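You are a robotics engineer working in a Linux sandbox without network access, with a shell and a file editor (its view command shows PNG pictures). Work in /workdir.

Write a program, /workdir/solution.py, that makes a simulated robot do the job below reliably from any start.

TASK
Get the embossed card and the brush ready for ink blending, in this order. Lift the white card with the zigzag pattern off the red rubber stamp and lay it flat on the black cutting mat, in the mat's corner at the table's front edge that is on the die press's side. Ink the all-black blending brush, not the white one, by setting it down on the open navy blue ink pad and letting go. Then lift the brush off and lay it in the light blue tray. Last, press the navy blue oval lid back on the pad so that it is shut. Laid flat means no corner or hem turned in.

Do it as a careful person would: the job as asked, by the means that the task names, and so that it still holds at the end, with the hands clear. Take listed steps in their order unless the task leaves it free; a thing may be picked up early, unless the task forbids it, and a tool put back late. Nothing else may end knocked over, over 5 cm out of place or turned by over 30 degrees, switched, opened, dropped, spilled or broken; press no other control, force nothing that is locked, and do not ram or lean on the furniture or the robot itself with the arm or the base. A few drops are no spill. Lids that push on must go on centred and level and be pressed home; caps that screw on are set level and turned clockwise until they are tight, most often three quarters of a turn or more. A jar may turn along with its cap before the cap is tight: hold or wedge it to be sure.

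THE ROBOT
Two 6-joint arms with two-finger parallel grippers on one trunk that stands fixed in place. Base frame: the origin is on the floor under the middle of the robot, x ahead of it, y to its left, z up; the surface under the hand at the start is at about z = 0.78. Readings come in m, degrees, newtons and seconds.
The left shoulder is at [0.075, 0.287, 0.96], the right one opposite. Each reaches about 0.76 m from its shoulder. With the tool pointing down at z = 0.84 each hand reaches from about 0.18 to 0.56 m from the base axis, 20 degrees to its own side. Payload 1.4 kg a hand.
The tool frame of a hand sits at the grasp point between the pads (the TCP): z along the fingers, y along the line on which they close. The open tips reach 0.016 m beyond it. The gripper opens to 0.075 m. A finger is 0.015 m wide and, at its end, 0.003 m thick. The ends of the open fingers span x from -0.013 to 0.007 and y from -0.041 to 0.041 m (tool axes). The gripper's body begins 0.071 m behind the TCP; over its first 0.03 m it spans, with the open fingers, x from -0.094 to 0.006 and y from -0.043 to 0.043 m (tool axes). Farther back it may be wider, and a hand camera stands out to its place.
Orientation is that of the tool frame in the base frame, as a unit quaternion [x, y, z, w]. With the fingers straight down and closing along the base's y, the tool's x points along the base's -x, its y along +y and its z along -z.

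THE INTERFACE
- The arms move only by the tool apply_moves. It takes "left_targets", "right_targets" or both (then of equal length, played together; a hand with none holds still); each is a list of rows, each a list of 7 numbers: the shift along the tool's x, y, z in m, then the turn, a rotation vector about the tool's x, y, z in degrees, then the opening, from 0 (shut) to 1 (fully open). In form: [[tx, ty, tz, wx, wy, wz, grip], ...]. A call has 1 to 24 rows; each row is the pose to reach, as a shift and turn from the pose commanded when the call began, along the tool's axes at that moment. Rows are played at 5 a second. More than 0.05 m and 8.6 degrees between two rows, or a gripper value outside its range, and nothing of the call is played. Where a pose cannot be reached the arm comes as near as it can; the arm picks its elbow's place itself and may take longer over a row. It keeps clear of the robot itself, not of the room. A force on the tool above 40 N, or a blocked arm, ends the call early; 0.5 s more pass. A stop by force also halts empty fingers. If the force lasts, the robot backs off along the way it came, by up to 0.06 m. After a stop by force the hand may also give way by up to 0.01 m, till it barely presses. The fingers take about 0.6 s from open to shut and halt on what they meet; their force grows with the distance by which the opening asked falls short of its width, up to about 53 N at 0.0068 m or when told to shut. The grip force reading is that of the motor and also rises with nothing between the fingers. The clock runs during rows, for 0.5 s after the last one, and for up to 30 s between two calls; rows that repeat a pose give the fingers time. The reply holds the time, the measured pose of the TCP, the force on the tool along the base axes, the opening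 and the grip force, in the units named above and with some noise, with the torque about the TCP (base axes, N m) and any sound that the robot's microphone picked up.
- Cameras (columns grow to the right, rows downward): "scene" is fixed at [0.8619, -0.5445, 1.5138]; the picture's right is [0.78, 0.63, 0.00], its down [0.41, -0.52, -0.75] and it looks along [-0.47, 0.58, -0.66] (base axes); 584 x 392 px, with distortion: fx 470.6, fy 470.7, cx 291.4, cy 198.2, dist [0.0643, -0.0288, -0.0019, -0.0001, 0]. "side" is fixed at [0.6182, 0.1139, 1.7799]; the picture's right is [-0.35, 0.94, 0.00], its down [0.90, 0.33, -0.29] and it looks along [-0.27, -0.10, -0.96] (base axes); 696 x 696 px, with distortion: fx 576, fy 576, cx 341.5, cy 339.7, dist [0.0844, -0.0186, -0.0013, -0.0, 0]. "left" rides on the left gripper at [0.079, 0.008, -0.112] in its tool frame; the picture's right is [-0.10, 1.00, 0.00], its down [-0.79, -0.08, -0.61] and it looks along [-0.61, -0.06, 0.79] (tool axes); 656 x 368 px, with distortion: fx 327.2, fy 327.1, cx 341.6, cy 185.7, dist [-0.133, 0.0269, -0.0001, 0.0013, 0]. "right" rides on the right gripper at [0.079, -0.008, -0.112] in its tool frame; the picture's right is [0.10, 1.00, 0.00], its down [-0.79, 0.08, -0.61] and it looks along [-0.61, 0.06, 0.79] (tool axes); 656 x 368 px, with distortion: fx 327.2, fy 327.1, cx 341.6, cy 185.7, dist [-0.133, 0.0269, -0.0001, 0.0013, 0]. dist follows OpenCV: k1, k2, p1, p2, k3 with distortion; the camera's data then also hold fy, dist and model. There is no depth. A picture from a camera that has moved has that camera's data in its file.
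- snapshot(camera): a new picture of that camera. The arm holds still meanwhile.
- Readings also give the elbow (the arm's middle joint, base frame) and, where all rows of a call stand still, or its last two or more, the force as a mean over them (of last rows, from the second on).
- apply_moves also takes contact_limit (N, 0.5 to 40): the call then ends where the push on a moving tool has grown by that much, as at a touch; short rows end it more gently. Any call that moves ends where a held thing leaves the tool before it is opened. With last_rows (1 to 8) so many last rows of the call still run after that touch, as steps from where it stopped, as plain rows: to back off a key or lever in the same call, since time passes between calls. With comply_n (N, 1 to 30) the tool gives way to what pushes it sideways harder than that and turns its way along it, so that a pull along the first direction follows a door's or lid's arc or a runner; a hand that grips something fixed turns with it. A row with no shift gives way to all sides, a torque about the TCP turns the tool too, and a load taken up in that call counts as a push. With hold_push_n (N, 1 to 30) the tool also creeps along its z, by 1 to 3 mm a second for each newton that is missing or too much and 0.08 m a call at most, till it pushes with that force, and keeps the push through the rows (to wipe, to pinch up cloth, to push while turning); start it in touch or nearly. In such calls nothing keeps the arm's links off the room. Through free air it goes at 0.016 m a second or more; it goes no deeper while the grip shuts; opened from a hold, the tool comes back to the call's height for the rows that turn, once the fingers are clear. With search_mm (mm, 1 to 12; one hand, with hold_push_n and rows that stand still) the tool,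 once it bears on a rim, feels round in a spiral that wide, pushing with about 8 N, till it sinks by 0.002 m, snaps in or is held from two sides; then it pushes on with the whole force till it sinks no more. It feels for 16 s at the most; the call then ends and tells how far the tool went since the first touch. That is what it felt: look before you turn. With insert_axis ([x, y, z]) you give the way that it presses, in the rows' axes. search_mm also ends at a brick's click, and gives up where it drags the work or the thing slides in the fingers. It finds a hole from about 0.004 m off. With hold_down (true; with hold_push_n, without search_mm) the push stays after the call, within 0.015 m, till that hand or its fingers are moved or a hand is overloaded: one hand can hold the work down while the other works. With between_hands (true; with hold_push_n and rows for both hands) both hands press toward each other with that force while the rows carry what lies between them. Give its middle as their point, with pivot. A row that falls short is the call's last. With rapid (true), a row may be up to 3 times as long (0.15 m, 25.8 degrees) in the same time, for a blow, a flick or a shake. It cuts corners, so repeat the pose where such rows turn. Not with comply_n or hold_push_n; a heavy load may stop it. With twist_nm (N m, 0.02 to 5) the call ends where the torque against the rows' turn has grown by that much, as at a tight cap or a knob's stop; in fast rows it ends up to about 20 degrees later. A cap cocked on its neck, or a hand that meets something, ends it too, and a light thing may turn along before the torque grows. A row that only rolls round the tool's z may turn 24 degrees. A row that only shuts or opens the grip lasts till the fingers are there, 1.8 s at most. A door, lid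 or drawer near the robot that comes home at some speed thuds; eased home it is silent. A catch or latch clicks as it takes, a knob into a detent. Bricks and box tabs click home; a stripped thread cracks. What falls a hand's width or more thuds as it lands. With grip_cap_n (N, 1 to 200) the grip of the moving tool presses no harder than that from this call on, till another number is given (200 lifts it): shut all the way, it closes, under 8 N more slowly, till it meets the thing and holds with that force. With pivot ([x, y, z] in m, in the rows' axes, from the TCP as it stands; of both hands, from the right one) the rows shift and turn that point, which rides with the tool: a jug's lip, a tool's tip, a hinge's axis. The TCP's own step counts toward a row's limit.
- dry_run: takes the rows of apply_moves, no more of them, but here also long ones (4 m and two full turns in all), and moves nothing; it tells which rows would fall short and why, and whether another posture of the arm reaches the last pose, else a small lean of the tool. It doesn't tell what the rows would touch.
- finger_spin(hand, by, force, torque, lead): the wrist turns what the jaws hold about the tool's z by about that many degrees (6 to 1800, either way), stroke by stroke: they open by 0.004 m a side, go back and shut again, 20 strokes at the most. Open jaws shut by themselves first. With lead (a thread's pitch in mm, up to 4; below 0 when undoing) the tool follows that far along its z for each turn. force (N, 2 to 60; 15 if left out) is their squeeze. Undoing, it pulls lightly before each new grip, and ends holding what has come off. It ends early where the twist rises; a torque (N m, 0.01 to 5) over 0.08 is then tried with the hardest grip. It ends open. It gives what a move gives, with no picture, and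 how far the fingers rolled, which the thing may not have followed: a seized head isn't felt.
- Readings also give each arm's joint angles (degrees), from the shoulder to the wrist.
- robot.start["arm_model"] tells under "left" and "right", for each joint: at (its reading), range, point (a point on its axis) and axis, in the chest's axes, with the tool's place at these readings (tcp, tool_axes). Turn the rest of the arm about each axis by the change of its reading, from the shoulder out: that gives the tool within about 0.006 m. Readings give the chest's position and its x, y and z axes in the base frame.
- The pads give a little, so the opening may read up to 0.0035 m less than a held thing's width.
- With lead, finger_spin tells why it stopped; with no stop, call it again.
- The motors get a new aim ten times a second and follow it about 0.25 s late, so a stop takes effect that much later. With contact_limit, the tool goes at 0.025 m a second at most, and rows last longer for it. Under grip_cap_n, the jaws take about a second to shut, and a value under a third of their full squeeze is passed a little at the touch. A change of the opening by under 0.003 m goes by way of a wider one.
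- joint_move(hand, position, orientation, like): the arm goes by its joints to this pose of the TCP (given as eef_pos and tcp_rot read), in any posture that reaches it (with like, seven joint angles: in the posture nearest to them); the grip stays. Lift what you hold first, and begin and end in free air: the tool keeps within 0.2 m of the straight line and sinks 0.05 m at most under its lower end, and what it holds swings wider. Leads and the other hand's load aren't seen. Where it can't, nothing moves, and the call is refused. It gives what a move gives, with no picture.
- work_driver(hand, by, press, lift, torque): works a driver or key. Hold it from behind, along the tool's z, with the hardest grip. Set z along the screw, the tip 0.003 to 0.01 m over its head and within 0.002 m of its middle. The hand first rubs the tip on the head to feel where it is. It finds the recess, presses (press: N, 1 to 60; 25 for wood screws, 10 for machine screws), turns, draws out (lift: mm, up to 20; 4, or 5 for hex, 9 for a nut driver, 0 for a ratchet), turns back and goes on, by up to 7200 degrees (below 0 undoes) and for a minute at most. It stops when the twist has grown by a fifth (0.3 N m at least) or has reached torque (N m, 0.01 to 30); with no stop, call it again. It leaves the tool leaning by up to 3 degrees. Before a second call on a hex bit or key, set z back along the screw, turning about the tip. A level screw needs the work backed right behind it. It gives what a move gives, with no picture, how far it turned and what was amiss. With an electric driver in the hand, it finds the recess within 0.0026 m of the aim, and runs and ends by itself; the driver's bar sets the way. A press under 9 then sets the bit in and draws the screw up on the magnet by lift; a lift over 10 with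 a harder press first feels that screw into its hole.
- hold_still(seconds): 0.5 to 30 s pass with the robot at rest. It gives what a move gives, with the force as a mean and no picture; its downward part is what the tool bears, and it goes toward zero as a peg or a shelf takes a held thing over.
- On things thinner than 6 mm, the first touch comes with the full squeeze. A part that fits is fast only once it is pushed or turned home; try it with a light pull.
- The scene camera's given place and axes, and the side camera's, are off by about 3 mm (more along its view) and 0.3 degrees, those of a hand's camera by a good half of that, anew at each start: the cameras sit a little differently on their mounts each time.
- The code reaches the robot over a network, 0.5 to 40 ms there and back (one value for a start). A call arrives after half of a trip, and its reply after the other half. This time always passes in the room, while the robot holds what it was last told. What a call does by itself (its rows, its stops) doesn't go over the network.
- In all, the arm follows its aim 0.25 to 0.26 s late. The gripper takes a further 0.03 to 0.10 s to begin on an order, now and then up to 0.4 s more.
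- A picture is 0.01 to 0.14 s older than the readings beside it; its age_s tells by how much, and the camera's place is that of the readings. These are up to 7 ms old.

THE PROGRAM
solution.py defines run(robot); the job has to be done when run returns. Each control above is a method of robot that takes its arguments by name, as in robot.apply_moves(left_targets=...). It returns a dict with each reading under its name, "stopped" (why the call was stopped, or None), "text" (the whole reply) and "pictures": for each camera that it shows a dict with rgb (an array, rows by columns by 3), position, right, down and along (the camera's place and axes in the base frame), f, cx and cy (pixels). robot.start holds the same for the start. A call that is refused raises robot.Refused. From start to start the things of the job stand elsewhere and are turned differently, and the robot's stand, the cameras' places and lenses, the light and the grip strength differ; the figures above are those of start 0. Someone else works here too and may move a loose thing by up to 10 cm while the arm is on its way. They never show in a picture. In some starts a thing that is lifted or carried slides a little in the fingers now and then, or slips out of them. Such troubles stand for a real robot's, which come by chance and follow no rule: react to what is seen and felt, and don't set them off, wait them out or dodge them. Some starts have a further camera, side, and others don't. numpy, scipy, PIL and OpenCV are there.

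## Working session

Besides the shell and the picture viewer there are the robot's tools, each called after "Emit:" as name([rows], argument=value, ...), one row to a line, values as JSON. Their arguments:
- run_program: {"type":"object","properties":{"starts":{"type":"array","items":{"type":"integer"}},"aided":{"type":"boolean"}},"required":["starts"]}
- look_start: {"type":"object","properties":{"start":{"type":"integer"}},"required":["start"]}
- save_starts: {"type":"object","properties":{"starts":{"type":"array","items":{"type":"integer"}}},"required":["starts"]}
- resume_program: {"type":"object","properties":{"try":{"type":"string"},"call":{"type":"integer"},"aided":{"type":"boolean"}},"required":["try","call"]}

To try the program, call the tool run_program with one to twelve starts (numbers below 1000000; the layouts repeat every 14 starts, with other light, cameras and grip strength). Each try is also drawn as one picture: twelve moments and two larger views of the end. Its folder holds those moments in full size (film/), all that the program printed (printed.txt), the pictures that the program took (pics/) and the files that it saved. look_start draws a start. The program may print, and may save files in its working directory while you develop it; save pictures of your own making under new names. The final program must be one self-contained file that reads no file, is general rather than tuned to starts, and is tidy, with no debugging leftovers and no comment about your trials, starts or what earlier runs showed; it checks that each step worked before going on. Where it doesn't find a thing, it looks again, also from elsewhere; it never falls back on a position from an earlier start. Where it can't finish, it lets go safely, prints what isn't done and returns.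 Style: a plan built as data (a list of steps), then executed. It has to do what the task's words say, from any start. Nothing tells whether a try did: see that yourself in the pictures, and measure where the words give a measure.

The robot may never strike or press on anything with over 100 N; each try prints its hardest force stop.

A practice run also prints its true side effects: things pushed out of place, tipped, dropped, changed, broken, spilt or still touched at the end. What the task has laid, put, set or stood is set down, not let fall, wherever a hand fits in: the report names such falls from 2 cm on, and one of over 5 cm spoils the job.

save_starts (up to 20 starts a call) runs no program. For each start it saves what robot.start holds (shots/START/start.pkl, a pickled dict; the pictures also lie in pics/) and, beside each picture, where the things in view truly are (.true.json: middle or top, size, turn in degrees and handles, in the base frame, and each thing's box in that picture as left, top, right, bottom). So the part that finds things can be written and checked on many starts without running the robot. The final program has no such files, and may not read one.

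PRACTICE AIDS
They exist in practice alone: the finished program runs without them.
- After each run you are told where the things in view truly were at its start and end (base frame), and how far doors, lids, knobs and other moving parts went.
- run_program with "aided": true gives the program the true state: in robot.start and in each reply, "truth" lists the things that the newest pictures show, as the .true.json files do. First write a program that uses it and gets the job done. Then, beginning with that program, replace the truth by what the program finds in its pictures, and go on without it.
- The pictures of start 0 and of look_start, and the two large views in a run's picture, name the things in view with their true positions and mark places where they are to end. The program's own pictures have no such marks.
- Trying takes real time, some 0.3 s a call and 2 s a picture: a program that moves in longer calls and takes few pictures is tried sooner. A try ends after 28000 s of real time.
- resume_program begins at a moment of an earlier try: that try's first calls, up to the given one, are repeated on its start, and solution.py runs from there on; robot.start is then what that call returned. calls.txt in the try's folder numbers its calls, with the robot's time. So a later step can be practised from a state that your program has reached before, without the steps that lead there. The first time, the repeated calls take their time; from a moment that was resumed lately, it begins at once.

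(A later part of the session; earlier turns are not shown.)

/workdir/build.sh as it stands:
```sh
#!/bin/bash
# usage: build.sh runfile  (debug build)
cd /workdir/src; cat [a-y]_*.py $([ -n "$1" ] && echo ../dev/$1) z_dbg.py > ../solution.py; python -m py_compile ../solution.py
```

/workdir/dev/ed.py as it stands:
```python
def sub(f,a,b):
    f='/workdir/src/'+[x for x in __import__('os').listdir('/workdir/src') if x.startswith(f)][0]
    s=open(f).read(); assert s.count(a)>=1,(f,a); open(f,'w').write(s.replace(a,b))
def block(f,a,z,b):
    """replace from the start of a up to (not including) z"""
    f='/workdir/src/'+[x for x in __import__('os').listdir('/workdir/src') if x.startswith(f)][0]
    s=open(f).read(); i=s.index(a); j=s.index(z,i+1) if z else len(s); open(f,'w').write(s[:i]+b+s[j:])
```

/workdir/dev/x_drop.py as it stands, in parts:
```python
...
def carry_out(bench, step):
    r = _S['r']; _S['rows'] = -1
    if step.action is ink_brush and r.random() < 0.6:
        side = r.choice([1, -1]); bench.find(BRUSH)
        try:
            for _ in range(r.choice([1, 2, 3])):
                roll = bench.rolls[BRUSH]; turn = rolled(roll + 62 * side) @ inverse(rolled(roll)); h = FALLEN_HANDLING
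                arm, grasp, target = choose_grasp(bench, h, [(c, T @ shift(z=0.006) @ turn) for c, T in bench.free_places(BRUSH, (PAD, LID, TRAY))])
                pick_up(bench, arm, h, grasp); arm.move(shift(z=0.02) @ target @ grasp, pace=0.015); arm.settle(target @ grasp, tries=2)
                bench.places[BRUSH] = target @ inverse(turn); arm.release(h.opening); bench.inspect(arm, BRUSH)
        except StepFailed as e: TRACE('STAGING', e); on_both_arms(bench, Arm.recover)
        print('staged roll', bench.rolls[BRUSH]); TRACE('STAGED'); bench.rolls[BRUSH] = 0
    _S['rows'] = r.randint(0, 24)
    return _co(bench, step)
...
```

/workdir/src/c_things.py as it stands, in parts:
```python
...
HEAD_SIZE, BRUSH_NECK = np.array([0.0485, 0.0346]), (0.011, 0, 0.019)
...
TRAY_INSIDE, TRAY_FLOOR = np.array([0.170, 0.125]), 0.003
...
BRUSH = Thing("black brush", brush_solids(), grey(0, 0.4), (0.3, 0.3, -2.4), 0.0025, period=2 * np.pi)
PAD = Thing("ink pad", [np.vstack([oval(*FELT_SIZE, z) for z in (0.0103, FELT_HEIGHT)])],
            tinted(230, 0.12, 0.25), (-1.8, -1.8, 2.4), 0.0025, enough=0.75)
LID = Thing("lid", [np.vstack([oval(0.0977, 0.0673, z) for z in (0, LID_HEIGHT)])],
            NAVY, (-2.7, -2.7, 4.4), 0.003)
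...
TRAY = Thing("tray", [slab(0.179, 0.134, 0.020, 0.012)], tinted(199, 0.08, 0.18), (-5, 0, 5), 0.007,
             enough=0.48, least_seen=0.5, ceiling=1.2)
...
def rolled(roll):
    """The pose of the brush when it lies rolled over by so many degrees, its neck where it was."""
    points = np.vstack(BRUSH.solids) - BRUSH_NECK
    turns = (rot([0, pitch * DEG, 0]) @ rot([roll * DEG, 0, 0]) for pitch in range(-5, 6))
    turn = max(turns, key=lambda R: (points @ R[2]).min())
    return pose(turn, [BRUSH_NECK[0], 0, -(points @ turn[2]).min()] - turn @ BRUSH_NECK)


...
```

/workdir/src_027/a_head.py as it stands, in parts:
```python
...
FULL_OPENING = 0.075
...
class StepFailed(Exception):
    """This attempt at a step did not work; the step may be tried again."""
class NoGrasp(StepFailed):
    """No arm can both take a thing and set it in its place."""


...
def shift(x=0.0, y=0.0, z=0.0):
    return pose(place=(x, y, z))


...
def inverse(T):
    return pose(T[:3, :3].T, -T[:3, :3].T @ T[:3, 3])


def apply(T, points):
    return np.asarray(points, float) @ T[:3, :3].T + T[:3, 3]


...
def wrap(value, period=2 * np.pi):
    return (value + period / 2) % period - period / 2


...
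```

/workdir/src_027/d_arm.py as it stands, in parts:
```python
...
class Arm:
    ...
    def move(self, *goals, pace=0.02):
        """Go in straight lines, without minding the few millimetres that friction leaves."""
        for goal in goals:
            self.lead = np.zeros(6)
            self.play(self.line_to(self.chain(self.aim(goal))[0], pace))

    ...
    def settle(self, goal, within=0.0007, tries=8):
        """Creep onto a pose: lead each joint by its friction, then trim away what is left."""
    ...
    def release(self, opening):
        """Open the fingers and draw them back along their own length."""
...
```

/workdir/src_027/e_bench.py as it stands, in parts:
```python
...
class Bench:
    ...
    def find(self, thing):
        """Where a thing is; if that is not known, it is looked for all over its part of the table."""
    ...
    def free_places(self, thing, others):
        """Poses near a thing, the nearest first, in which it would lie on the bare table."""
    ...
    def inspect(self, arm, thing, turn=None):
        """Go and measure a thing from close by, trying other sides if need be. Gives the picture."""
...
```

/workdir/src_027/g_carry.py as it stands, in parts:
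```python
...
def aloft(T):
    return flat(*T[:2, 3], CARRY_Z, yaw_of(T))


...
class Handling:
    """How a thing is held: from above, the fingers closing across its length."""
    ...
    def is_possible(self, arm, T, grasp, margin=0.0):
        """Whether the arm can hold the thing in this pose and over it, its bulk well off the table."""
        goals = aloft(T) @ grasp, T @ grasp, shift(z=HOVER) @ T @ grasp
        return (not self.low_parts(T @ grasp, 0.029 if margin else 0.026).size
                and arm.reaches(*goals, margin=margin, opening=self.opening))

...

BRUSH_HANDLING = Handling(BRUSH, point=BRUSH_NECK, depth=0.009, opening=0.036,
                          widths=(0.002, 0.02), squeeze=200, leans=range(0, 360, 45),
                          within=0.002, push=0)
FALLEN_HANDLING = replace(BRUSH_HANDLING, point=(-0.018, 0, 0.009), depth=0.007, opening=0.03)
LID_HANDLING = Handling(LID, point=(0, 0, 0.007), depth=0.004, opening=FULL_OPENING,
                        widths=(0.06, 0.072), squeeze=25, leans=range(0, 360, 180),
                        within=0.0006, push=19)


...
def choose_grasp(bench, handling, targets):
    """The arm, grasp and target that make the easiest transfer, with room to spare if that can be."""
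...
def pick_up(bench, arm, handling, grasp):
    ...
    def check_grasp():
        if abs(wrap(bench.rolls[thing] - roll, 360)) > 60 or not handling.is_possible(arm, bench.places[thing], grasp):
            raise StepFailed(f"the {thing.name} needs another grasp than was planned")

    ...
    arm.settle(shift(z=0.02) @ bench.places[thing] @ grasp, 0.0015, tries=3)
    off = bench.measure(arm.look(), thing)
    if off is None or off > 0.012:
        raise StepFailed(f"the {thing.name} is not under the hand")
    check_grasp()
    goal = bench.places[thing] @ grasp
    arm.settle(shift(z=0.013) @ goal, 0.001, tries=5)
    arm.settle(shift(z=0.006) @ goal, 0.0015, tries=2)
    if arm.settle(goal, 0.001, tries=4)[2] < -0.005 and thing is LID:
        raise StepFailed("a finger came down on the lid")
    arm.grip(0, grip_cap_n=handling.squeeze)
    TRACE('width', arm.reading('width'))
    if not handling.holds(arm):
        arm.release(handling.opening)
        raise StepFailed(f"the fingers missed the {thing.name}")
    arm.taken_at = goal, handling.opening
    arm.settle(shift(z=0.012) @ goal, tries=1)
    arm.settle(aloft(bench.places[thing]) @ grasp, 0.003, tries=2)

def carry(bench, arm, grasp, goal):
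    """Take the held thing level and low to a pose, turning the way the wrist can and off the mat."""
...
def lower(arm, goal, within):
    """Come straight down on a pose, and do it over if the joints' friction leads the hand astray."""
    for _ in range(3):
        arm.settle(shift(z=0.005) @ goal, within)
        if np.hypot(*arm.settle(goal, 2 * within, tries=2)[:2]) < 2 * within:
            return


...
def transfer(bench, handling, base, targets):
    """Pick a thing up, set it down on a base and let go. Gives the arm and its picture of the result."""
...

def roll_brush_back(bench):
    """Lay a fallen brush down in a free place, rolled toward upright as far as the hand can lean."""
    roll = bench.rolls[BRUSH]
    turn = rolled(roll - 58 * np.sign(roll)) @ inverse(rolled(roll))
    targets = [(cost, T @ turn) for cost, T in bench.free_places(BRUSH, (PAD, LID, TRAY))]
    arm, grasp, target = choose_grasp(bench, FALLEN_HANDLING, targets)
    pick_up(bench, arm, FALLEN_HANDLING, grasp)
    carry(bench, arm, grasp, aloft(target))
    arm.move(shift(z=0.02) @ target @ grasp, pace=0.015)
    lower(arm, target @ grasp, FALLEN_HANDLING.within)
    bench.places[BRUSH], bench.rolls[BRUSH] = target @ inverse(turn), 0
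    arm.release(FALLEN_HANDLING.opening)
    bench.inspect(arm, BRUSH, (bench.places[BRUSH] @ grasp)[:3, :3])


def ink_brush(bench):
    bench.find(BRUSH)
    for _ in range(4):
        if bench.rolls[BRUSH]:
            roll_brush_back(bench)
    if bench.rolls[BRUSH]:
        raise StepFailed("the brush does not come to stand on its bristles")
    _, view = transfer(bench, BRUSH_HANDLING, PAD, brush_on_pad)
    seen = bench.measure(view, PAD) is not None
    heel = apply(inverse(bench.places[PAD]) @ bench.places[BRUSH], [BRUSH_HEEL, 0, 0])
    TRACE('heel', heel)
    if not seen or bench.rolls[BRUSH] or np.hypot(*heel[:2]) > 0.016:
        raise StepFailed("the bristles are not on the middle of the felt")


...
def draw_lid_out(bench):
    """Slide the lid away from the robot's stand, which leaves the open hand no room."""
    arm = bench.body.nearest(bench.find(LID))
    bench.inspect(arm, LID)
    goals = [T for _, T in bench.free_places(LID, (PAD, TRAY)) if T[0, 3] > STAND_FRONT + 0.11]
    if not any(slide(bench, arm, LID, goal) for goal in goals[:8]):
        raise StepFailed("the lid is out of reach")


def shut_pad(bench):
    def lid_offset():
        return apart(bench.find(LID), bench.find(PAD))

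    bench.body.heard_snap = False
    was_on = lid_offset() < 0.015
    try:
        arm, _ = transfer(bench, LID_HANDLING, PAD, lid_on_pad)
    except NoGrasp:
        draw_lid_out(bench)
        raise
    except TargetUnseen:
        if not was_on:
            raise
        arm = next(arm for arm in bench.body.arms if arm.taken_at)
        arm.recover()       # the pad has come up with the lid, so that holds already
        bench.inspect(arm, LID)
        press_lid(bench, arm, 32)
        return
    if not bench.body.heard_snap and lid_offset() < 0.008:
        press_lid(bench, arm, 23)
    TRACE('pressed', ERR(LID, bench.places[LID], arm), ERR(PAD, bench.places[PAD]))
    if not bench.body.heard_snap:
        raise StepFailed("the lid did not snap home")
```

```bash
cd /workdir/dev; cat > e10.py <<'E'
from ed import *
block('g_','BRUSH_HANDLING = ','LID_HANDLING = ','''BY_THE_NECK = Handling(BRUSH, point=BRUSH_NECK, depth=0.009, opening=0.036,
                       widths=(0.003, 0.008), squeeze=200, leans=range(0, 360, 45),
                       within=0.002, push=0)
BY_THE_BELLY = replace(BY_THE_NECK, point=(-0.018, 0, 0.009), depth=0.007, opening=0.03,
                       widths=(0.009, 0.0153))
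BY_THE_TAIL = replace(BY_THE_BELLY, point=(-0.048, 0, 0.009))
''')
sub('g_','''LID_HANDLING = Handling(LID, point=(0, 0, 0.007), depth=0.004, opening=FULL_OPENING,
                        widths=(0.06, 0.072), squeeze=25, leans=range(0, 360, 180),
                        within=0.0006, push=19)
''','''BY_THE_RIM = Handling(LID, point=(0, 0, 0.007), depth=0.004, opening=FULL_OPENING,
                      widths=(0.06, 0.072), squeeze=25, leans=range(0, 360, 180),
                      within=0.0006, push=19)


def brush_handling(bench):
    """By the neck, unless the brush has fallen over or the tray's wall is in the fingers' way."""
    in_tray = inverse(bench.find(TRAY)) @ bench.find(BRUSH)

    def room(handling):
        return min(0.025, abs((np.abs(apply(in_tray, handling.point)[:2]) - TRAY_INSIDE / 2).max()))

    return max([BY_THE_NECK] * (not bench.rolls[BRUSH]) + [BY_THE_BELLY, BY_THE_TAIL], key=room)
''')
sub('g_','''    if arm.settle(goal, 0.001, tries=4)[2] < -0.005 and thing is LID:
        raise StepFailed("a finger came down on the lid")
''','''    held_up = -arm.settle(goal, 0.001, tries=4)[2]
    if thing is LID and held_up > 0.005:
        raise NoGrasp("the fingers do not get down beside the lid")
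    if thing is BRUSH and held_up > 0.002:
        arm.settle(shift(z=held_up - 0.001) @ goal, tries=1)
''')
block('g_','def roll_brush_back','def ink_brush','''def roll_brush_back(bench):
    """Lay a fallen brush in a free place, rolled toward upright as far as the hand can lean.

    Too near the robot the hand cannot lean; then the brush is only laid farther out.
    """
    roll, places = bench.rolls[BRUSH], bench.free_places(BRUSH, (PAD, LID, TRAY))
    turn = rolled(roll - 58 * np.sign(roll)) @ inverse(rolled(roll))
    targets = [(cost, T @ turn) for cost, T in places] + [(100 * (1 - T[0, 3]), T) for _, T in places]
    arm, grasp, target = choose_grasp(bench, BY_THE_BELLY, targets)
    pick_up(bench, arm, BY_THE_BELLY, grasp)
    carry(bench, arm, grasp, aloft(target))
    arm.move(shift(z=0.02) @ target @ grasp, pace=0.015)
    lower(arm, target @ grasp, BY_THE_BELLY.within)
    bench.places[BRUSH] = max(target, target @ inverse(turn), key=lambda T: T[2, 2])
    bench.rolls[BRUSH] = 0
    arm.release(BY_THE_BELLY.opening)
    bench.inspect(arm, BRUSH, (bench.places[BRUSH] @ grasp)[:3, :3])


''')
sub('g_','''    bench.find(BRUSH)
    handling = FALLEN_HANDLING if bench.rolls[BRUSH] else BRUSH_HANDLING
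    _, view = transfer(bench, handling, TRAY, brush_in_tray)''','''    _, view = transfer(bench, brush_handling(bench), TRAY, brush_in_tray)''')
sub('g_','BRUSH_HANDLING','BY_THE_NECK'); sub('g_','LID_HANDLING','BY_THE_RIM')
sub('g_','''    except NoGrasp:
        draw_lid_out(bench)
        raise
''','''    except NoGrasp:
        if not was_on:
            draw_lid_out(bench)
        raise
''')
sub('g_','''"""Slide the lid away from the robot's stand, which leaves the open hand no room."""''','''"""Slide the lid away from what leaves the open hand no room: the stand, the pad or the tray."""''')
sub('a_','"""No arm can both take a thing and set it in its place."""','"""As a thing lies now, no arm can take it to its place."""')
sub('g_','''        if abs(wrap(bench.rolls[thing] - roll, 360)) > 60 or not handling.is_possible(arm, bench.places[thing], grasp):
''','''        has_rolled = abs(wrap(bench.rolls[thing] - roll, 360)) > 60
        is_walled = handling is BY_THE_NECK and brush_handling(bench) is not handling
        if has_rolled or is_walled or not handling.is_possible(arm, bench.places[thing], grasp):
''')
sub('g_','transfer(bench, BY_THE_NECK, PAD','transfer(bench, brush_handling(bench), PAD')
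E
python e10.py; sed -i 's/FALLEN_HANDLING/BY_THE_BELLY/' x_drop.py; cd ..; ./build.sh x_drop.py; cat src/b_view.py
```

```text
# ---------------------------------------------------------------------------- pictures

class View:
    """A picture with its camera's pose, and a mask of the pixels that the robot leaves free."""

    def __init__(self, picture):
        self.rgb = np.ascontiguousarray(picture["rgb"])
        self.focal = picture["f"]
        self.matrix = np.array([[picture["f"], 0, picture["cx"]],
                                [0, picture.get("fy", picture["f"]), picture["cy"]], [0, 0, 1.0]])
        self.dist = np.array(picture.get("dist", np.zeros(5)), float)
        axes = np.array([picture["right"], picture["down"], picture["along"]]).T
        self.pose = pose(Rotation.from_matrix(axes).as_matrix(), picture["position"])
        self.free = np.ones(self.rgb.shape[:2], bool)

    def project(self, points):
        local = apply(inverse(self.pose), points)
        depth = np.maximum(local[..., 2], 1e-3)
        x, y = local[..., 0] / depth, local[..., 1] / depth
        r = np.minimum(x * x + y * y, 2.5)
        k1, k2, p1, p2, k3 = self.dist
        gain = 1 + r * (k1 + r * (k2 + r * k3))
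        bent = np.stack([x * gain + 2 * p1 * x * y + p2 * (r + 2 * x * x),
                         y * gain + 2 * p2 * x * y + p1 * (r + 2 * y * y)], -1)
        return np.clip(bent * np.diag(self.matrix)[:2] + self.matrix[:2, 2], -5000, 5000)

    def rays(self, pixels):
        pixels = np.asarray(pixels, float).reshape(-1, 1, 2)
        ideal = cv2.undistortPointsIter(pixels, self.matrix, self.dist, None, None, (3, 30, 1e-8))
        return np.c_[ideal.reshape(-1, 2), np.ones(len(pixels))]

    def sample(self, image, pixels):
        """An image's values at a 2-D array of pixels, and whether each of them shows the room."""
        pixels = np.asarray(pixels, np.float32)
        values = cv2.remap(image.astype(np.float32), pixels, None, cv2.INTER_LINEAR,
                           borderMode=cv2.BORDER_REPLICATE)
        return values, cv2.remap(self.free.astype(np.uint8), pixels, None, cv2.INTER_NEAREST) > 0

    @cached_property
    def balanced(self):
        """The colours as shares of the table's white, which takes out exposure and cast."""
        rows, columns = (6 * index for index in np.nonzero(self.free[::6, ::6]))
        white = np.percentile(self.rgb, 90, axis=(0, 1))
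        if len(rows):
            spots = on_level(self.pose, self.rays(np.c_[columns, rows]), TABLE_Z)
            table = self.rgb[rows, columns][(spots[:, 0] > STAND_FRONT) & (np.hypot(*spots.T) < 0.95)]
            if len(table) > 50:
                light = table.mean(1)
                white = np.median(table[light >= 0.7 * np.percentile(light, 97)], axis=0)
        return cv2.GaussianBlur((self.rgb / np.maximum(white, 1)).astype(np.float32), (0, 0), 0.7)

    @cached_property
    def hsv(self):
        return cv2.split(cv2.cvtColor(self.balanced, cv2.COLOR_RGB2HSV))

    def hide(self, solids=(), balls=(), margin=1):
        """Mark convex solids and (centre, radius) balls as standing in front of the room."""
        hidden = np.zeros(self.free.shape, np.uint8)
        for corners in solids:
            cv2.fillConvexPoly(hidden, cv2.convexHull(self.project(corners).astype(np.int32)), 1)
        for centre, radius in balls:
            x, y, depth = apply(inverse(self.pose), centre)
            if depth > 0.03 and np.hypot(x, y) < 1.55 * depth:
                u, v = self.project(centre)
                cv2.circle(hidden, (int(u), int(v)), int(radius * self.focal / depth), 1, -1)
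        self.free &= cv2.dilate(hidden, np.ones((2 * margin + 1,) * 2, np.uint8)) == 0


def on_level(camera, rays, z):
    """Where rays of a camera with this pose meet the level z."""
    way = rays @ camera[:3, :3].T
    return camera[:2, 3] + way[:, :2] * ((z - camera[2, 3]) / np.minimum(way[:, 2], -1e-3))[:, None]


def bright_lines(view):
    """Rays to points on thin bright lines, and to points one pixel farther along those lines."""
    grey = view.rgb.astype(np.float32).mean(2)
    smooth, gx, gy, xx, xy, yy = (ndimage.gaussian_filter(grey, 1.1, order=order) for order in
                                  ((0, 0), (0, 1), (1, 0), (0, 2), (1, 1), (2, 0)))
    spread = np.hypot((xx - yy) / 2, xy)
    across, along = (xx + yy) / 2 - spread, (xx + yy) / 2 + spread
    angle = 0.5 * np.arctan2(2 * xy, xx - yy)
    offset = (gx * np.sin(angle) - gy * np.cos(angle)) / np.minimum(across, -1e-6)
    ground = cv2.morphologyEx(smooth, cv2.MORPH_OPEN, np.ones((9, 9), np.uint8))
    crest = (ndimage.binary_erosion(view.free, iterations=3) & (np.abs(offset) < 0.6)
             & (-across > np.maximum(1.2, 0.025 * ground)) & (np.abs(along) < -0.5 * across))
    rows, columns = np.nonzero(crest)
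    if not len(rows):
        return np.zeros((0, 3)), np.zeros((0, 3))
    cos, sin, offset = np.cos(angle[crest]), np.sin(angle[crest]), offset[crest]
    pixels = np.c_[columns - offset * sin, rows + offset * cos]
    return view.rays(pixels), view.rays(pixels + np.c_[cos, sin])


def locate_on_grid(view, mat):
    """The camera's pose in the mat's frame, up to whole squares, and its covariance; or None."""
    guess = inverse(mat) @ view.pose
    rays, ahead = bright_lines(view)
    spots = on_level(guess, rays, 0)
    pixel = (((spots - guess[:2, 3]) ** 2).sum(1) + guess[2, 3] ** 2) / guess[2, 3] / view.focal
    keep = (pixel < 0.0028) & (np.abs(spots) < np.array(MAT_SIZE) / 2).all(1)
    if keep.sum() < 600:
        return None
    rays, spots, pixel = rays[keep], spots[keep], pixel[keep]
    run = on_level(guess, ahead[keep], 0) - spots
    angle = np.arctan2(run[:, 1], run[:, 0])
    square = np.exp(4j * angle)
    prior = np.array([0.05, 0.05, 0.02, 0.1, 0.1, 0.1]) ** -2

    def grow(seed):
        reach = np.linalg.norm(spots - seed, axis=1)
        yaw = np.angle(square[reach < 0.03].sum()) / 4
        family = (np.abs(np.cos(angle - yaw)) > np.sqrt(0.5)).astype(int)
        first = shift(*seed) @ pose(rot_z(-yaw)) @ shift(*-seed) @ guess
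        place = np.zeros(len(rays))
        for f in (0, 1):
            waves = np.array([[m * np.cos(a), m * np.sin(a)] for m in np.linspace(0.8, 1.25, 16)
                              for a in yaw + (90 * f + np.arange(-8, 9, 2)) * DEG])
            near = spots[(reach < 0.03) & (family == f)] - seed
            echo = np.exp(2j * np.pi / GRID_PITCH * near @ waves.T).sum(0)
            best = np.abs(echo).argmax()
            phase = np.angle(echo[best]) * GRID_PITCH / (2 * np.pi)
            place[family == f] = ((spots[family == f] - seed) @ waves[best]
                                  + seed[f] - wrap(seed[f] + phase, GRID_PITCH))

        def camera(x):
            return pose(rot(x[3:]) @ first[:3, :3], first[:3, 3] + x[:3])

        def places(x):
            return on_level(camera(x), rays, 0)[np.arange(len(rays)), family]

        x = np.zeros(6)
        for radius in (0.03, 0.03, 0.04, 0.05, 0.06, 0.08, 0.1, 0.12, 0.15, 0.2, 0.3, 0.5, 0.5):
            miss = wrap(place, GRID_PITCH)
            weight = ((reach < radius) * (np.cos(4 * (angle - yaw)) > 0.4)
                      / (1 + (miss / 0.0008) ** 2) ** 2 / pixel ** 2)
            for _ in range(2):
                now = places(x)
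                slope = np.stack([(places(x + e) - now) / 1e-5 for e in np.eye(6) * 1e-5], 1)
                normal = slope.T @ (slope * weight[:, None]) + np.diag(prior)
                x = x + np.linalg.solve(normal, slope.T @ (weight * (place - miss - now)) - prior * x)
            place = places(x)
        on_line = np.cos(2 * np.pi * place / GRID_PITCH)
        quality = min(on_line[family == f].sum() / ((family == f).sum() + 50) for f in (0, 1))
        sane = abs(x[2]) < 0.05 and np.abs(x[3:]).max() < 14 * DEG and abs(yaw) < 16 * DEG
        return quality * sane, camera(x), np.linalg.inv(normal)

    seeds = spots[::len(spots) // 60]
    votes = [abs((square * np.sqrt(pixel))[np.linalg.norm(spots - s, axis=1) < 0.03].sum())
             for s in seeds]
    quality, camera, covariance = max(map(grow, seeds[np.argsort(votes)[-4:]]), key=lambda g: g[0])
    return (camera, covariance) if quality > 0.4 else None
```

Emit:
run_program(starts=[6,7,13,2,10,1], aided=true)

```text
start 6: the program ran to its end; ended at 953 s after 762 calls; force stops 0; side effects: none; picture: runs/028_start6/film.png
truly, at the start (base frame, m): zigzag card middle [0.742, 0.069, 0.789], its own corners [[0.654, 0.069, 0.789], [0.72, -0.016, 0.788], [0.831, 0.07, 0.789], [0.764, 0.155, 0.789]], 100% lying open; near left corner of the cutting mat top [0.555, 0.105, 0.782], turned -90.0 degrees; blending brush middle [0.256, 0.149, 0.792], turned 39.0 degrees; ink pad middle [0.37, -0.126, 0.787], turned -96.0 degrees; powder tray top [0.298, -0.382, 0.783], turned 11.0 degrees; ink pad lid middle [0.26, -0.1, 0.786], turned -90.0 degrees; heat tool switch middle [0.517, -0.178, 0.838], slid to 0.0 (shut 0.0, open 0.01); clear press plate middle [0.485, 0.318, 0.781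], turned -88.0 degrees; powder tray middle [0.298, -0.382, 0.791], turned 11.0 degrees; heat tool middle [0.546, -0.122, 0.808], turned 62.0 degrees; heat tool stand middle [0.543, -0.129, 0.793], turned to -0.0 degrees (shut 0.0, open 80.0); card offcut middle [0.54, 0.448, 0.78], its own corners [[0.491, 0.448, 0.78], [0.497, 0.425, 0.78], [0.589, 0.448, 0.78], [0.583, 0.471, 0.78]], 100% lying open
truly, at the end (base frame, m): zigzag card middle [0.742, 0.069, 0.789], its own corners [[0.654, 0.069, 0.789], [0.72, -0.016, 0.788], [0.831, 0.07, 0.789], [0.764, 0.155, 0.789]], 100% lying open; near left corner of the cutting mat top [0.555, 0.105, 0.782], turned -90.0 degrees; blending brush middle [0.302, -0.386, 0.797], turned -132.0 degrees; ink pad middle [0.297, -0.114, 0.787], turned -89.0 degrees; powder tray top [0.298, -0.382, 0.783], turned 11.0 degrees; powder tray middle [0.298, -0.382, 0.791], turned 11.0 degrees; heatproof tile middle [0.508, -0.505, 0.783], turned -90.0 degrees; clear press plate middle [0.485, 0.318, 0.781], turned -88.0 degrees; card offcut middle [0.54, 0.448, 0.78], its own corners [[0.491, 0.448, 0.78], [0.497, 0.425, 0.78], [0.589, 0.448, 0.78], [0.583, 0.471, 0.78]], 100% lying open; ink pad lid middle [0.297, -0.114, 0.792], turned -91.0 degrees; heat tool cord middle [0.495, -0.691, 0.785]
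truly, parts that move: heat tool switch slides from 0 (shut) to 10 (open) mm: 0 at the start, 0 to 0 on the way, 0 at the end; heat tool stand turns from 0 (shut) to 80 (open) degrees: -0 at the start, -0 to -0 on the way, -0 at the end; press bed slides from 0 (shut) to 270 (open) mm: 0 at the start, 0 to 0 on the way, 0 at the end; die press crank turns from 0 (shut) to 1432 (open) degrees: 0 at the start, 0 to 0 on the way, 0 at the end
Trying to set the black : staged drop
Trying to set the black : the black brush needs another grasp than was planned
Trying to set the black : the brush does not come to stand on its bristles
Trying to set the black : the brush does not come to stand on its bristles
Trying to set the black : the black brush is not under the hand
Trying to set the black : the black brush needs another grasp than was planned
Trying to lay the brush : staged drop
Trying to lay the brush : the black brush needs another grasp than was planned
Trying to press the lid : staged drop
Trying to press the lid : the lid did not snap home
All done.

start 7: the program ran to its end; ended at 622 s after 434 calls; force stops 0; side effects: none; picture: runs/028_start7/film.png
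truly, at the start (base frame, m): zigzag card middle [0.742, 0.069, 0.789], its own corners [[0.654, 0.069, 0.789], [0.72, -0.016, 0.788], [0.831, 0.07, 0.789], [0.764, 0.155, 0.789]], 100% lying open; near left corner of the cutting mat top [0.555, 0.105, 0.782], turned -90.0 degrees; blending brush middle [0.337, 0.12, 0.792], turned 169.0 degrees; ink pad middle [0.381, -0.006, 0.787], turned -3.0 degrees; powder tray top [0.301, -0.413, 0.783], turned -23.0 degrees; ink pad lid middle [0.26, -0.1, 0.786], turned -90.0 degrees; heat tool switch middle [0.517, -0.178, 0.838], slid to 0.0 (shut 0.0, open 0.01); heat tool middle [0.546, -0.122, 0.808], turned 62.0 degrees; heat tool stand middle [0.543, -0.129, 0.793], turned to -0.0 degrees (shut 0.0, open 80.0); powder tray middle [0.301, -0.413, 0.791], turned -23.0 degrees; clear press plate middle [0.485, 0.318, 0.781], turned -88.0 degrees; opal powder jar middle [0.675, -0.218, 0.799], turned -152.0 degrees; graph paper middle [0.702, -0.128, 0.783], its own corners [[0.63, 0.024, 0.783], [0.574, -0.237, 0.783], [0.774, -0.28, 0.783], [0.83, -0.019, 0.783]], 100% lying open; cutting mat middle [0.706, -0.102, 0.781], turned -90.0 degrees
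truly, at the end (base frame, m): zigzag card middle [0.742, 0.069, 0.789], its own corners [[0.654, 0.069, 0.789], [0.72, -0.016, 0.788], [0.831, 0.07, 0.789], [0.764, 0.155, 0.789]], 100% lying open; near left corner of the cutting mat top [0.555, 0.105, 0.782], turned -90.0 degrees; blending brush middle [0.3, -0.412, 0.796], turned 4.0 degrees; ink pad middle [0.382, -0.007, 0.787], turned -3.0 degrees; powder tray top [0.301, -0.413, 0.783], turned -23.0 degrees; powder tray middle [0.301, -0.413, 0.791], turned -23.0 degrees; heatproof tile middle [0.508, -0.505, 0.783], turned -90.0 degrees; clear press plate middle [0.485, 0.318, 0.781], turned -88.0 degrees; card offcut middle [0.54, 0.448, 0.78], its own corners [[0.491, 0.448, 0.78], [0.497, 0.425, 0.78], [0.589, 0.448, 0.78], [0.583, 0.471, 0.78]], 100% lying open; heat tool cord middle [0.495, -0.691, 0.785]
truly, parts that move: heat tool switch slides from 0 (shut) to 10 (open) mm: 0 at the start, 0 to 0 on the way, 0 at the end; heat tool stand turns from 0 (shut) to 80 (open) degrees: -0 at the start, -0 to -0 on the way, -0 at the end; press bed slides from 0 (shut) to 270 (open) mm: 0 at the start, 0 to 0 on the way, 0 at the end; die press crank turns from 0 (shut) to 1432 (open) degrees: 0 at the start, 0 to 0 on the way, 0 at the end
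staged roll 80
Trying to set the black : the black brush needs another grasp than was planned
Trying to set the black : the black brush is not under the hand
Trying to set the black : the black brush is not under the hand
Trying to set the black : the black brush is not under the hand
Trying to set the black : staged drop
Trying to set the black : the left arm stopped: stopped in row 15 (left hand): the held thing left the tool; the commanded pose is now the measured one
Trying to lay the brush : staged drop
Trying to lay the brush : the black brush is not under the hand
Trying to press the lid : staged drop
All done.

start 13: the program ran to its end; ended at 270 s after 224 calls; force stops 0; side effects: none; picture: runs/028_start13/film.png
truly, at the start (base frame, m): zigzag card middle [0.742, 0.069, 0.789], its own corners [[0.654, 0.069, 0.789], [0.72, -0.016, 0.788], [0.831, 0.07, 0.789], [0.764, 0.155, 0.789]], 100% lying open; near left corner of the cutting mat top [0.555, 0.105, 0.782], turned -90.0 degrees; blending brush middle [0.332, 0.039, 0.792], turned 176.0 degrees; ink pad middle [0.39, -0.067, 0.787], turned 116.0 degrees; powder tray top [0.289, -0.332, 0.783], turned -130.0 degrees; ink pad lid middle [0.26, -0.1, 0.786], turned -90.0 degrees; heat tool switch middle [0.517, -0.178, 0.838], slid to 0.0 (shut 0.0, open 0.01); powder tray middle [0.289, -0.332, 0.791], turned -130.0 degrees; heat tool middle [0.546, -0.122, 0.808], turned 62.0 degrees; heat tool stand middle [0.543, -0.129, 0.793], turned to -0.0 degrees (shut 0.0, open 80.0); clear press plate middle [0.485, 0.318, 0.781], turned -88.0 degrees; opal powder jar middle [0.675, -0.218, 0.799], turned -152.0 degrees; graph paper middle [0.702, -0.128, 0.783], its own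 corners [[0.63, 0.024, 0.783], [0.574, -0.237, 0.783], [0.774, -0.28, 0.783], [0.83, -0.019, 0.783]], 100% lying open; cutting mat middle [0.706, -0.102, 0.781], turned -90.0 degrees
truly, at the end (base frame, m): zigzag card middle [0.742, 0.069, 0.789], its own corners [[0.654, 0.069, 0.789], [0.72, -0.016, 0.788], [0.831, 0.07, 0.789], [0.764, 0.155, 0.789]], 100% lying open; near left corner of the cutting mat top [0.555, 0.105, 0.782], turned -90.0 degrees; blending brush middle [0.291, -0.332, 0.796], turned 75.0 degrees; ink pad middle [0.387, -0.069, 0.787], turned 114.0 degrees; powder tray top [0.295, -0.334, 0.783], turned -129.0 degrees; powder tray middle [0.295, -0.334, 0.791], turned -129.0 degrees; heatproof tile middle [0.508, -0.505, 0.783], turned -90.0 degrees; clear press plate middle [0.485, 0.318, 0.781], turned -88.0 degrees; card offcut middle [0.54, 0.448, 0.78], its own corners [[0.491, 0.448, 0.78], [0.497, 0.425, 0.78], [0.589, 0.448, 0.78], [0.583, 0.471, 0.78]], 100% lying open; heat tool cord middle [0.495, -0.691, 0.785]
truly, parts that move: heat tool switch slides from 0 (shut) to 10 (open) mm: 0 at the start, 0 to 0 on the way, 0 at the end; heat tool stand turns from 0 (shut) to 80 (open) degrees: -0 at the start, -0 to -0 on the way, -0 at the end
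Trying to set the black : staged drop
Trying to lay the brush : staged drop
Trying to press the lid : staged drop
All done.

start 2: the program ran to its end; ended at 479 s after 330 calls; force stops 0; side effects: none; picture: runs/028_start2/film.png
truly, at the start (base frame, m): zigzag card middle [0.742, 0.169, 0.789], its own corners [[0.654, 0.169, 0.789], [0.72, 0.084, 0.788], [0.831, 0.17, 0.789], [0.764, 0.255, 0.789]], 100% lying open; near left corner of the cutting mat top [0.555, 0.205, 0.782], turned -90.0 degrees; blending brush middle [0.294, 0.164, 0.792], turned -35.0 degrees; ink pad middle [0.386, 0.015, 0.787], turned -161.0 degrees; powder tray top [0.272, -0.265, 0.783], turned -99.0 degrees; ink pad lid middle [0.26, 0.0, 0.786], turned -90.0 degrees; powder tray middle [0.272, -0.265, 0.791], turned -99.0 degrees; heat tool switch middle [0.517, -0.078, 0.838], slid to 0.0 (shut 0.0, open 0.01); heat tool middle [0.546, -0.022, 0.808], turned 62.0 degrees; heat tool stand middle [0.543, -0.029, 0.793], turned to -0.0 degrees (shut 0.0, open 80.0); clear press plate middle [0.485, 0.418, 0.781], turned -88.0 degrees
truly, at the end (base frame, m): zigzag card middle [0.742, 0.169, 0.789], its own corners [[0.654, 0.169, 0.789], [0.72, 0.084, 0.788], [0.831, 0.17, 0.789], [0.764, 0.255, 0.789]], 100% lying open; near left corner of the cutting mat top [0.555, 0.205, 0.782], turned -90.0 degrees; blending brush middle [0.272, -0.263, 0.796], turned 107.0 degrees; ink pad middle [0.387, 0.013, 0.787], turned -162.0 degrees; powder tray top [0.273, -0.265, 0.783], turned -99.0 degrees; powder tray middle [0.273, -0.265, 0.791], turned -99.0 degrees; clear press plate middle [0.485, 0.418, 0.781], turned -88.0 degrees; heatproof tile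 middle [0.508, -0.405, 0.783], turned -90.0 degrees; heat tool cord middle [0.495, -0.591, 0.785]; card offcut middle [0.54, 0.548, 0.78], its own corners [[0.491, 0.548, 0.78], [0.497, 0.525, 0.78], [0.589, 0.548, 0.78], [0.583, 0.571, 0.78]], 100% lying open
truly, parts that move: heat tool switch slides from 0 (shut) to 10 (open) mm: 0 at the start, 0 to 0 on the way, 0 at the end; heat tool stand turns from 0 (shut) to 80 (open) degrees: -0 at the start, -0 to -0 on the way, -0 at the end
staged roll 80
Trying to set the black : the black brush needs another grasp than was planned
Trying to set the black : staged drop
Trying to lay the brush : the black brush is not under the hand
Trying to lay the brush : the black brush needs another grasp than was planned
Trying to lay the brush : staged drop
Trying to press the lid : staged drop
All done.

start 10: the program ran to its end; ended at 451 s after 303 calls; force stops 0; side effects: none; picture: runs/028_start10/film.png
truly, at the start (base frame, m): zigzag card middle [0.547, 0.574, 0.789], its own corners [[0.484, 0.511, 0.789], [0.592, 0.498, 0.788], [0.609, 0.637, 0.789], [0.501, 0.65, 0.789]], 100% lying open; near left corner of the cutting mat top [0.389, 0.467, 0.782], turned -45.0 degrees; blending brush middle [0.279, 0.375, 0.792], turned -63.0 degrees; ink pad middle [0.382, 0.252, 0.787], turned -50.0 degrees; powder tray top [0.507, -0.076, 0.783], turned 71.0 degrees; ink pad lid middle [0.325, 0.113, 0.786], turned -45.0 degrees; clear press plate middle [0.189, 0.568, 0.781], turned -43.0 degrees; powder tray middle [0.507, -0.076, 0.791], turned 71.0 degrees; heat tool middle [0.543, 0.3, 0.808], turned 107.0 degrees; heat tool stand middle [0.546, 0.293, 0.793], turned to -0.0 degrees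 (shut 0.0, open 80.0); rubber background stamp middle [0.499, 0.6, 0.785], turned -38.0 degrees; die storage board middle [0.325, 0.696, 0.781], turned -47.0 degrees; lattice cover die middle [0.327, 0.697, 0.782], turned -49.0 degrees; heat tool switch middle [0.562, 0.24, 0.838], slid to 0.0 (shut 0.0, open 0.01); card offcut middle [0.136, 0.699, 0.78], its own corners [[0.101, 0.664, 0.78], [0.122, 0.652, 0.78], [0.171, 0.733, 0.78], [0.15, 0.746, 0.78]], 100% lying open; cutting mat middle [0.642, 0.427, 0.781], turned -45.0 degrees
truly, at the end (base frame, m): zigzag card middle [0.547, 0.574, 0.789], its own corners [[0.484, 0.511, 0.789], [0.592, 0.498, 0.788], [0.609, 0.637, 0.789], [0.501, 0.65, 0.789]], 100% lying open; near left corner of the cutting mat top [0.389, 0.467, 0.782], turned -45.0 degrees; blending brush middle [0.503, -0.079, 0.797], turned 108.0 degrees; ink pad middle [0.381, 0.252, 0.787], turned -54.0 degrees; powder tray top [0.507, -0.076, 0.783], turned 71.0 degrees; clear press plate middle [0.189, 0.568, 0.781], turned -43.0 degrees; card offcut middle [0.136, 0.699, 0.78], its own corners [[0.101, 0.664, 0.78], [0.122, 0.652, 0.78], [0.171, 0.733, 0.78], [0.15, 0.746, 0.78]], 100% lying open; die storage board middle [0.325, 0.696, 0.781], turned -47.0 degrees; lattice cover die middle [0.327, 0.697, 0.782], turned -49.0 degrees; ink pad lid middle [0.381, 0.252, 0.792], turned -54.0 degrees; rubber background stamp middle [0.499, 0.6, 0.785], turned -38.0 degrees; die press crank middle [0.264, 0.853, 0.915], turned to 0.0 degrees (shut 0.0, open 1432.0); heat tool middle [0.543, 0.3, 0.808], turned 107.0 degrees; heat tool stand middle [0.546, 0.293, 0.793], turned to -0.0 degrees (shut 0.0, open 80.0); press bed middle [0.06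, 0.866, 0.825], slid to 0.0 (shut 0.0, open 0.27)
truly, parts that move: heat tool stand turns from 0 (shut) to 80 (open) degrees: -0 at the start, -0 to -0 on the way, -0 at the end; heat tool switch slides from 0 (shut) to 10 (open) mm: 0 at the start, 0 to 0 on the way, 0 at the end; die press crank turns from 0 (shut) to 1432 (open) degrees: 0 at the start, 0 to 0 on the way, 0 at the end; press bed slides from 0 (shut) to 270 (open) mm: 0 at the start, 0 to 0 on the way, 0 at the end
staged roll 0
Trying to set the black : the black brush is not where it was seen before
Trying to set the black : staged drop
Trying to lay the brush : staged drop
Trying to lay the brush : the black brush needs another grasp than was planned
Trying to press the lid : staged drop
All done.

start 1: the program ran to its end; ended at 387 s after 288 calls; force stops 0; side effects: none; picture: runs/028_start1/film.png
truly, at the start (base frame, m): zigzag card middle [0.742, 0.069, 0.789], its own corners [[0.654, 0.069, 0.789], [0.72, -0.016, 0.788], [0.831, 0.07, 0.789], [0.764, 0.155, 0.789]], 100% lying open; near left corner of the cutting mat top [0.555, 0.105, 0.782], turned -90.0 degrees; blending brush middle [0.245, 0.132, 0.792], turned -43.0 degrees; ink pad middle [0.401, -0.035, 0.787], turned 96.0 degrees; powder tray top [0.332, -0.323, 0.783], turned -167.0 degrees; ink pad lid middle [0.26, -0.1, 0.786], turned -90.0 degrees; powder tray middle [0.332, -0.323, 0.791], turned -167.0 degrees; heat tool switch middle [0.517, -0.178, 0.838], slid to 0.0 (shut 0.0, open 0.01); heat tool middle [0.546, -0.122, 0.808], turned 62.0 degrees; heat tool stand middle [0.543, -0.129, 0.793], turned to -0.0 degrees (shut 0.0, open 80.0); clear press plate middle [0.485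, 0.318, 0.781], turned -88.0 degrees; opal powder jar middle [0.675, -0.218, 0.799], turned -152.0 degrees
truly, at the end (base frame, m): zigzag card middle [0.742, 0.069, 0.789], its own corners [[0.654, 0.069, 0.789], [0.72, -0.016, 0.788], [0.831, 0.07, 0.789], [0.764, 0.155, 0.789]], 100% lying open; near left corner of the cutting mat top [0.555, 0.105, 0.782], turned -90.0 degrees; blending brush middle [0.331, -0.323, 0.796], turned -140.0 degrees; ink pad middle [0.403, -0.036, 0.787], turned 93.0 degrees; powder tray top [0.332, -0.323, 0.783], turned -167.0 degrees; powder tray middle [0.332, -0.323, 0.791], turned -167.0 degrees; heatproof tile middle [0.508, -0.505, 0.783], turned -90.0 degrees; clear press plate middle [0.485, 0.318, 0.781], turned -88.0 degrees; card offcut middle [0.54, 0.448, 0.78], its own corners [[0.491, 0.448, 0.78], [0.497, 0.425, 0.78], [0.589, 0.448, 0.78], [0.583, 0.471, 0.78]], 100% lying open; heat tool cord middle [0.495, -0.691, 0.785]
truly, parts that move: heat tool switch slides from 0 (shut) to 10 (open) mm: 0 at the start, 0 to 0 on the way, 0 at the end; heat tool stand turns from 0 (shut) to 80 (open) degrees: -0 at the start, -0 to -0 on the way, -0 at the end; press bed slides from 0 (shut) to 270 (open) mm: 0 at the start, 0 to 0 on the way, 0 at the end; die press crank turns from 0 (shut) to 1432 (open) degrees: 0 at the start, 0 to 0 on the way, 0 at the end
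staged roll 0
Trying to set the black : the black brush is not under the hand
Trying to set the black : staged drop
Trying to lay the brush : staged drop
Trying to press the lid : staged drop
All done.
```

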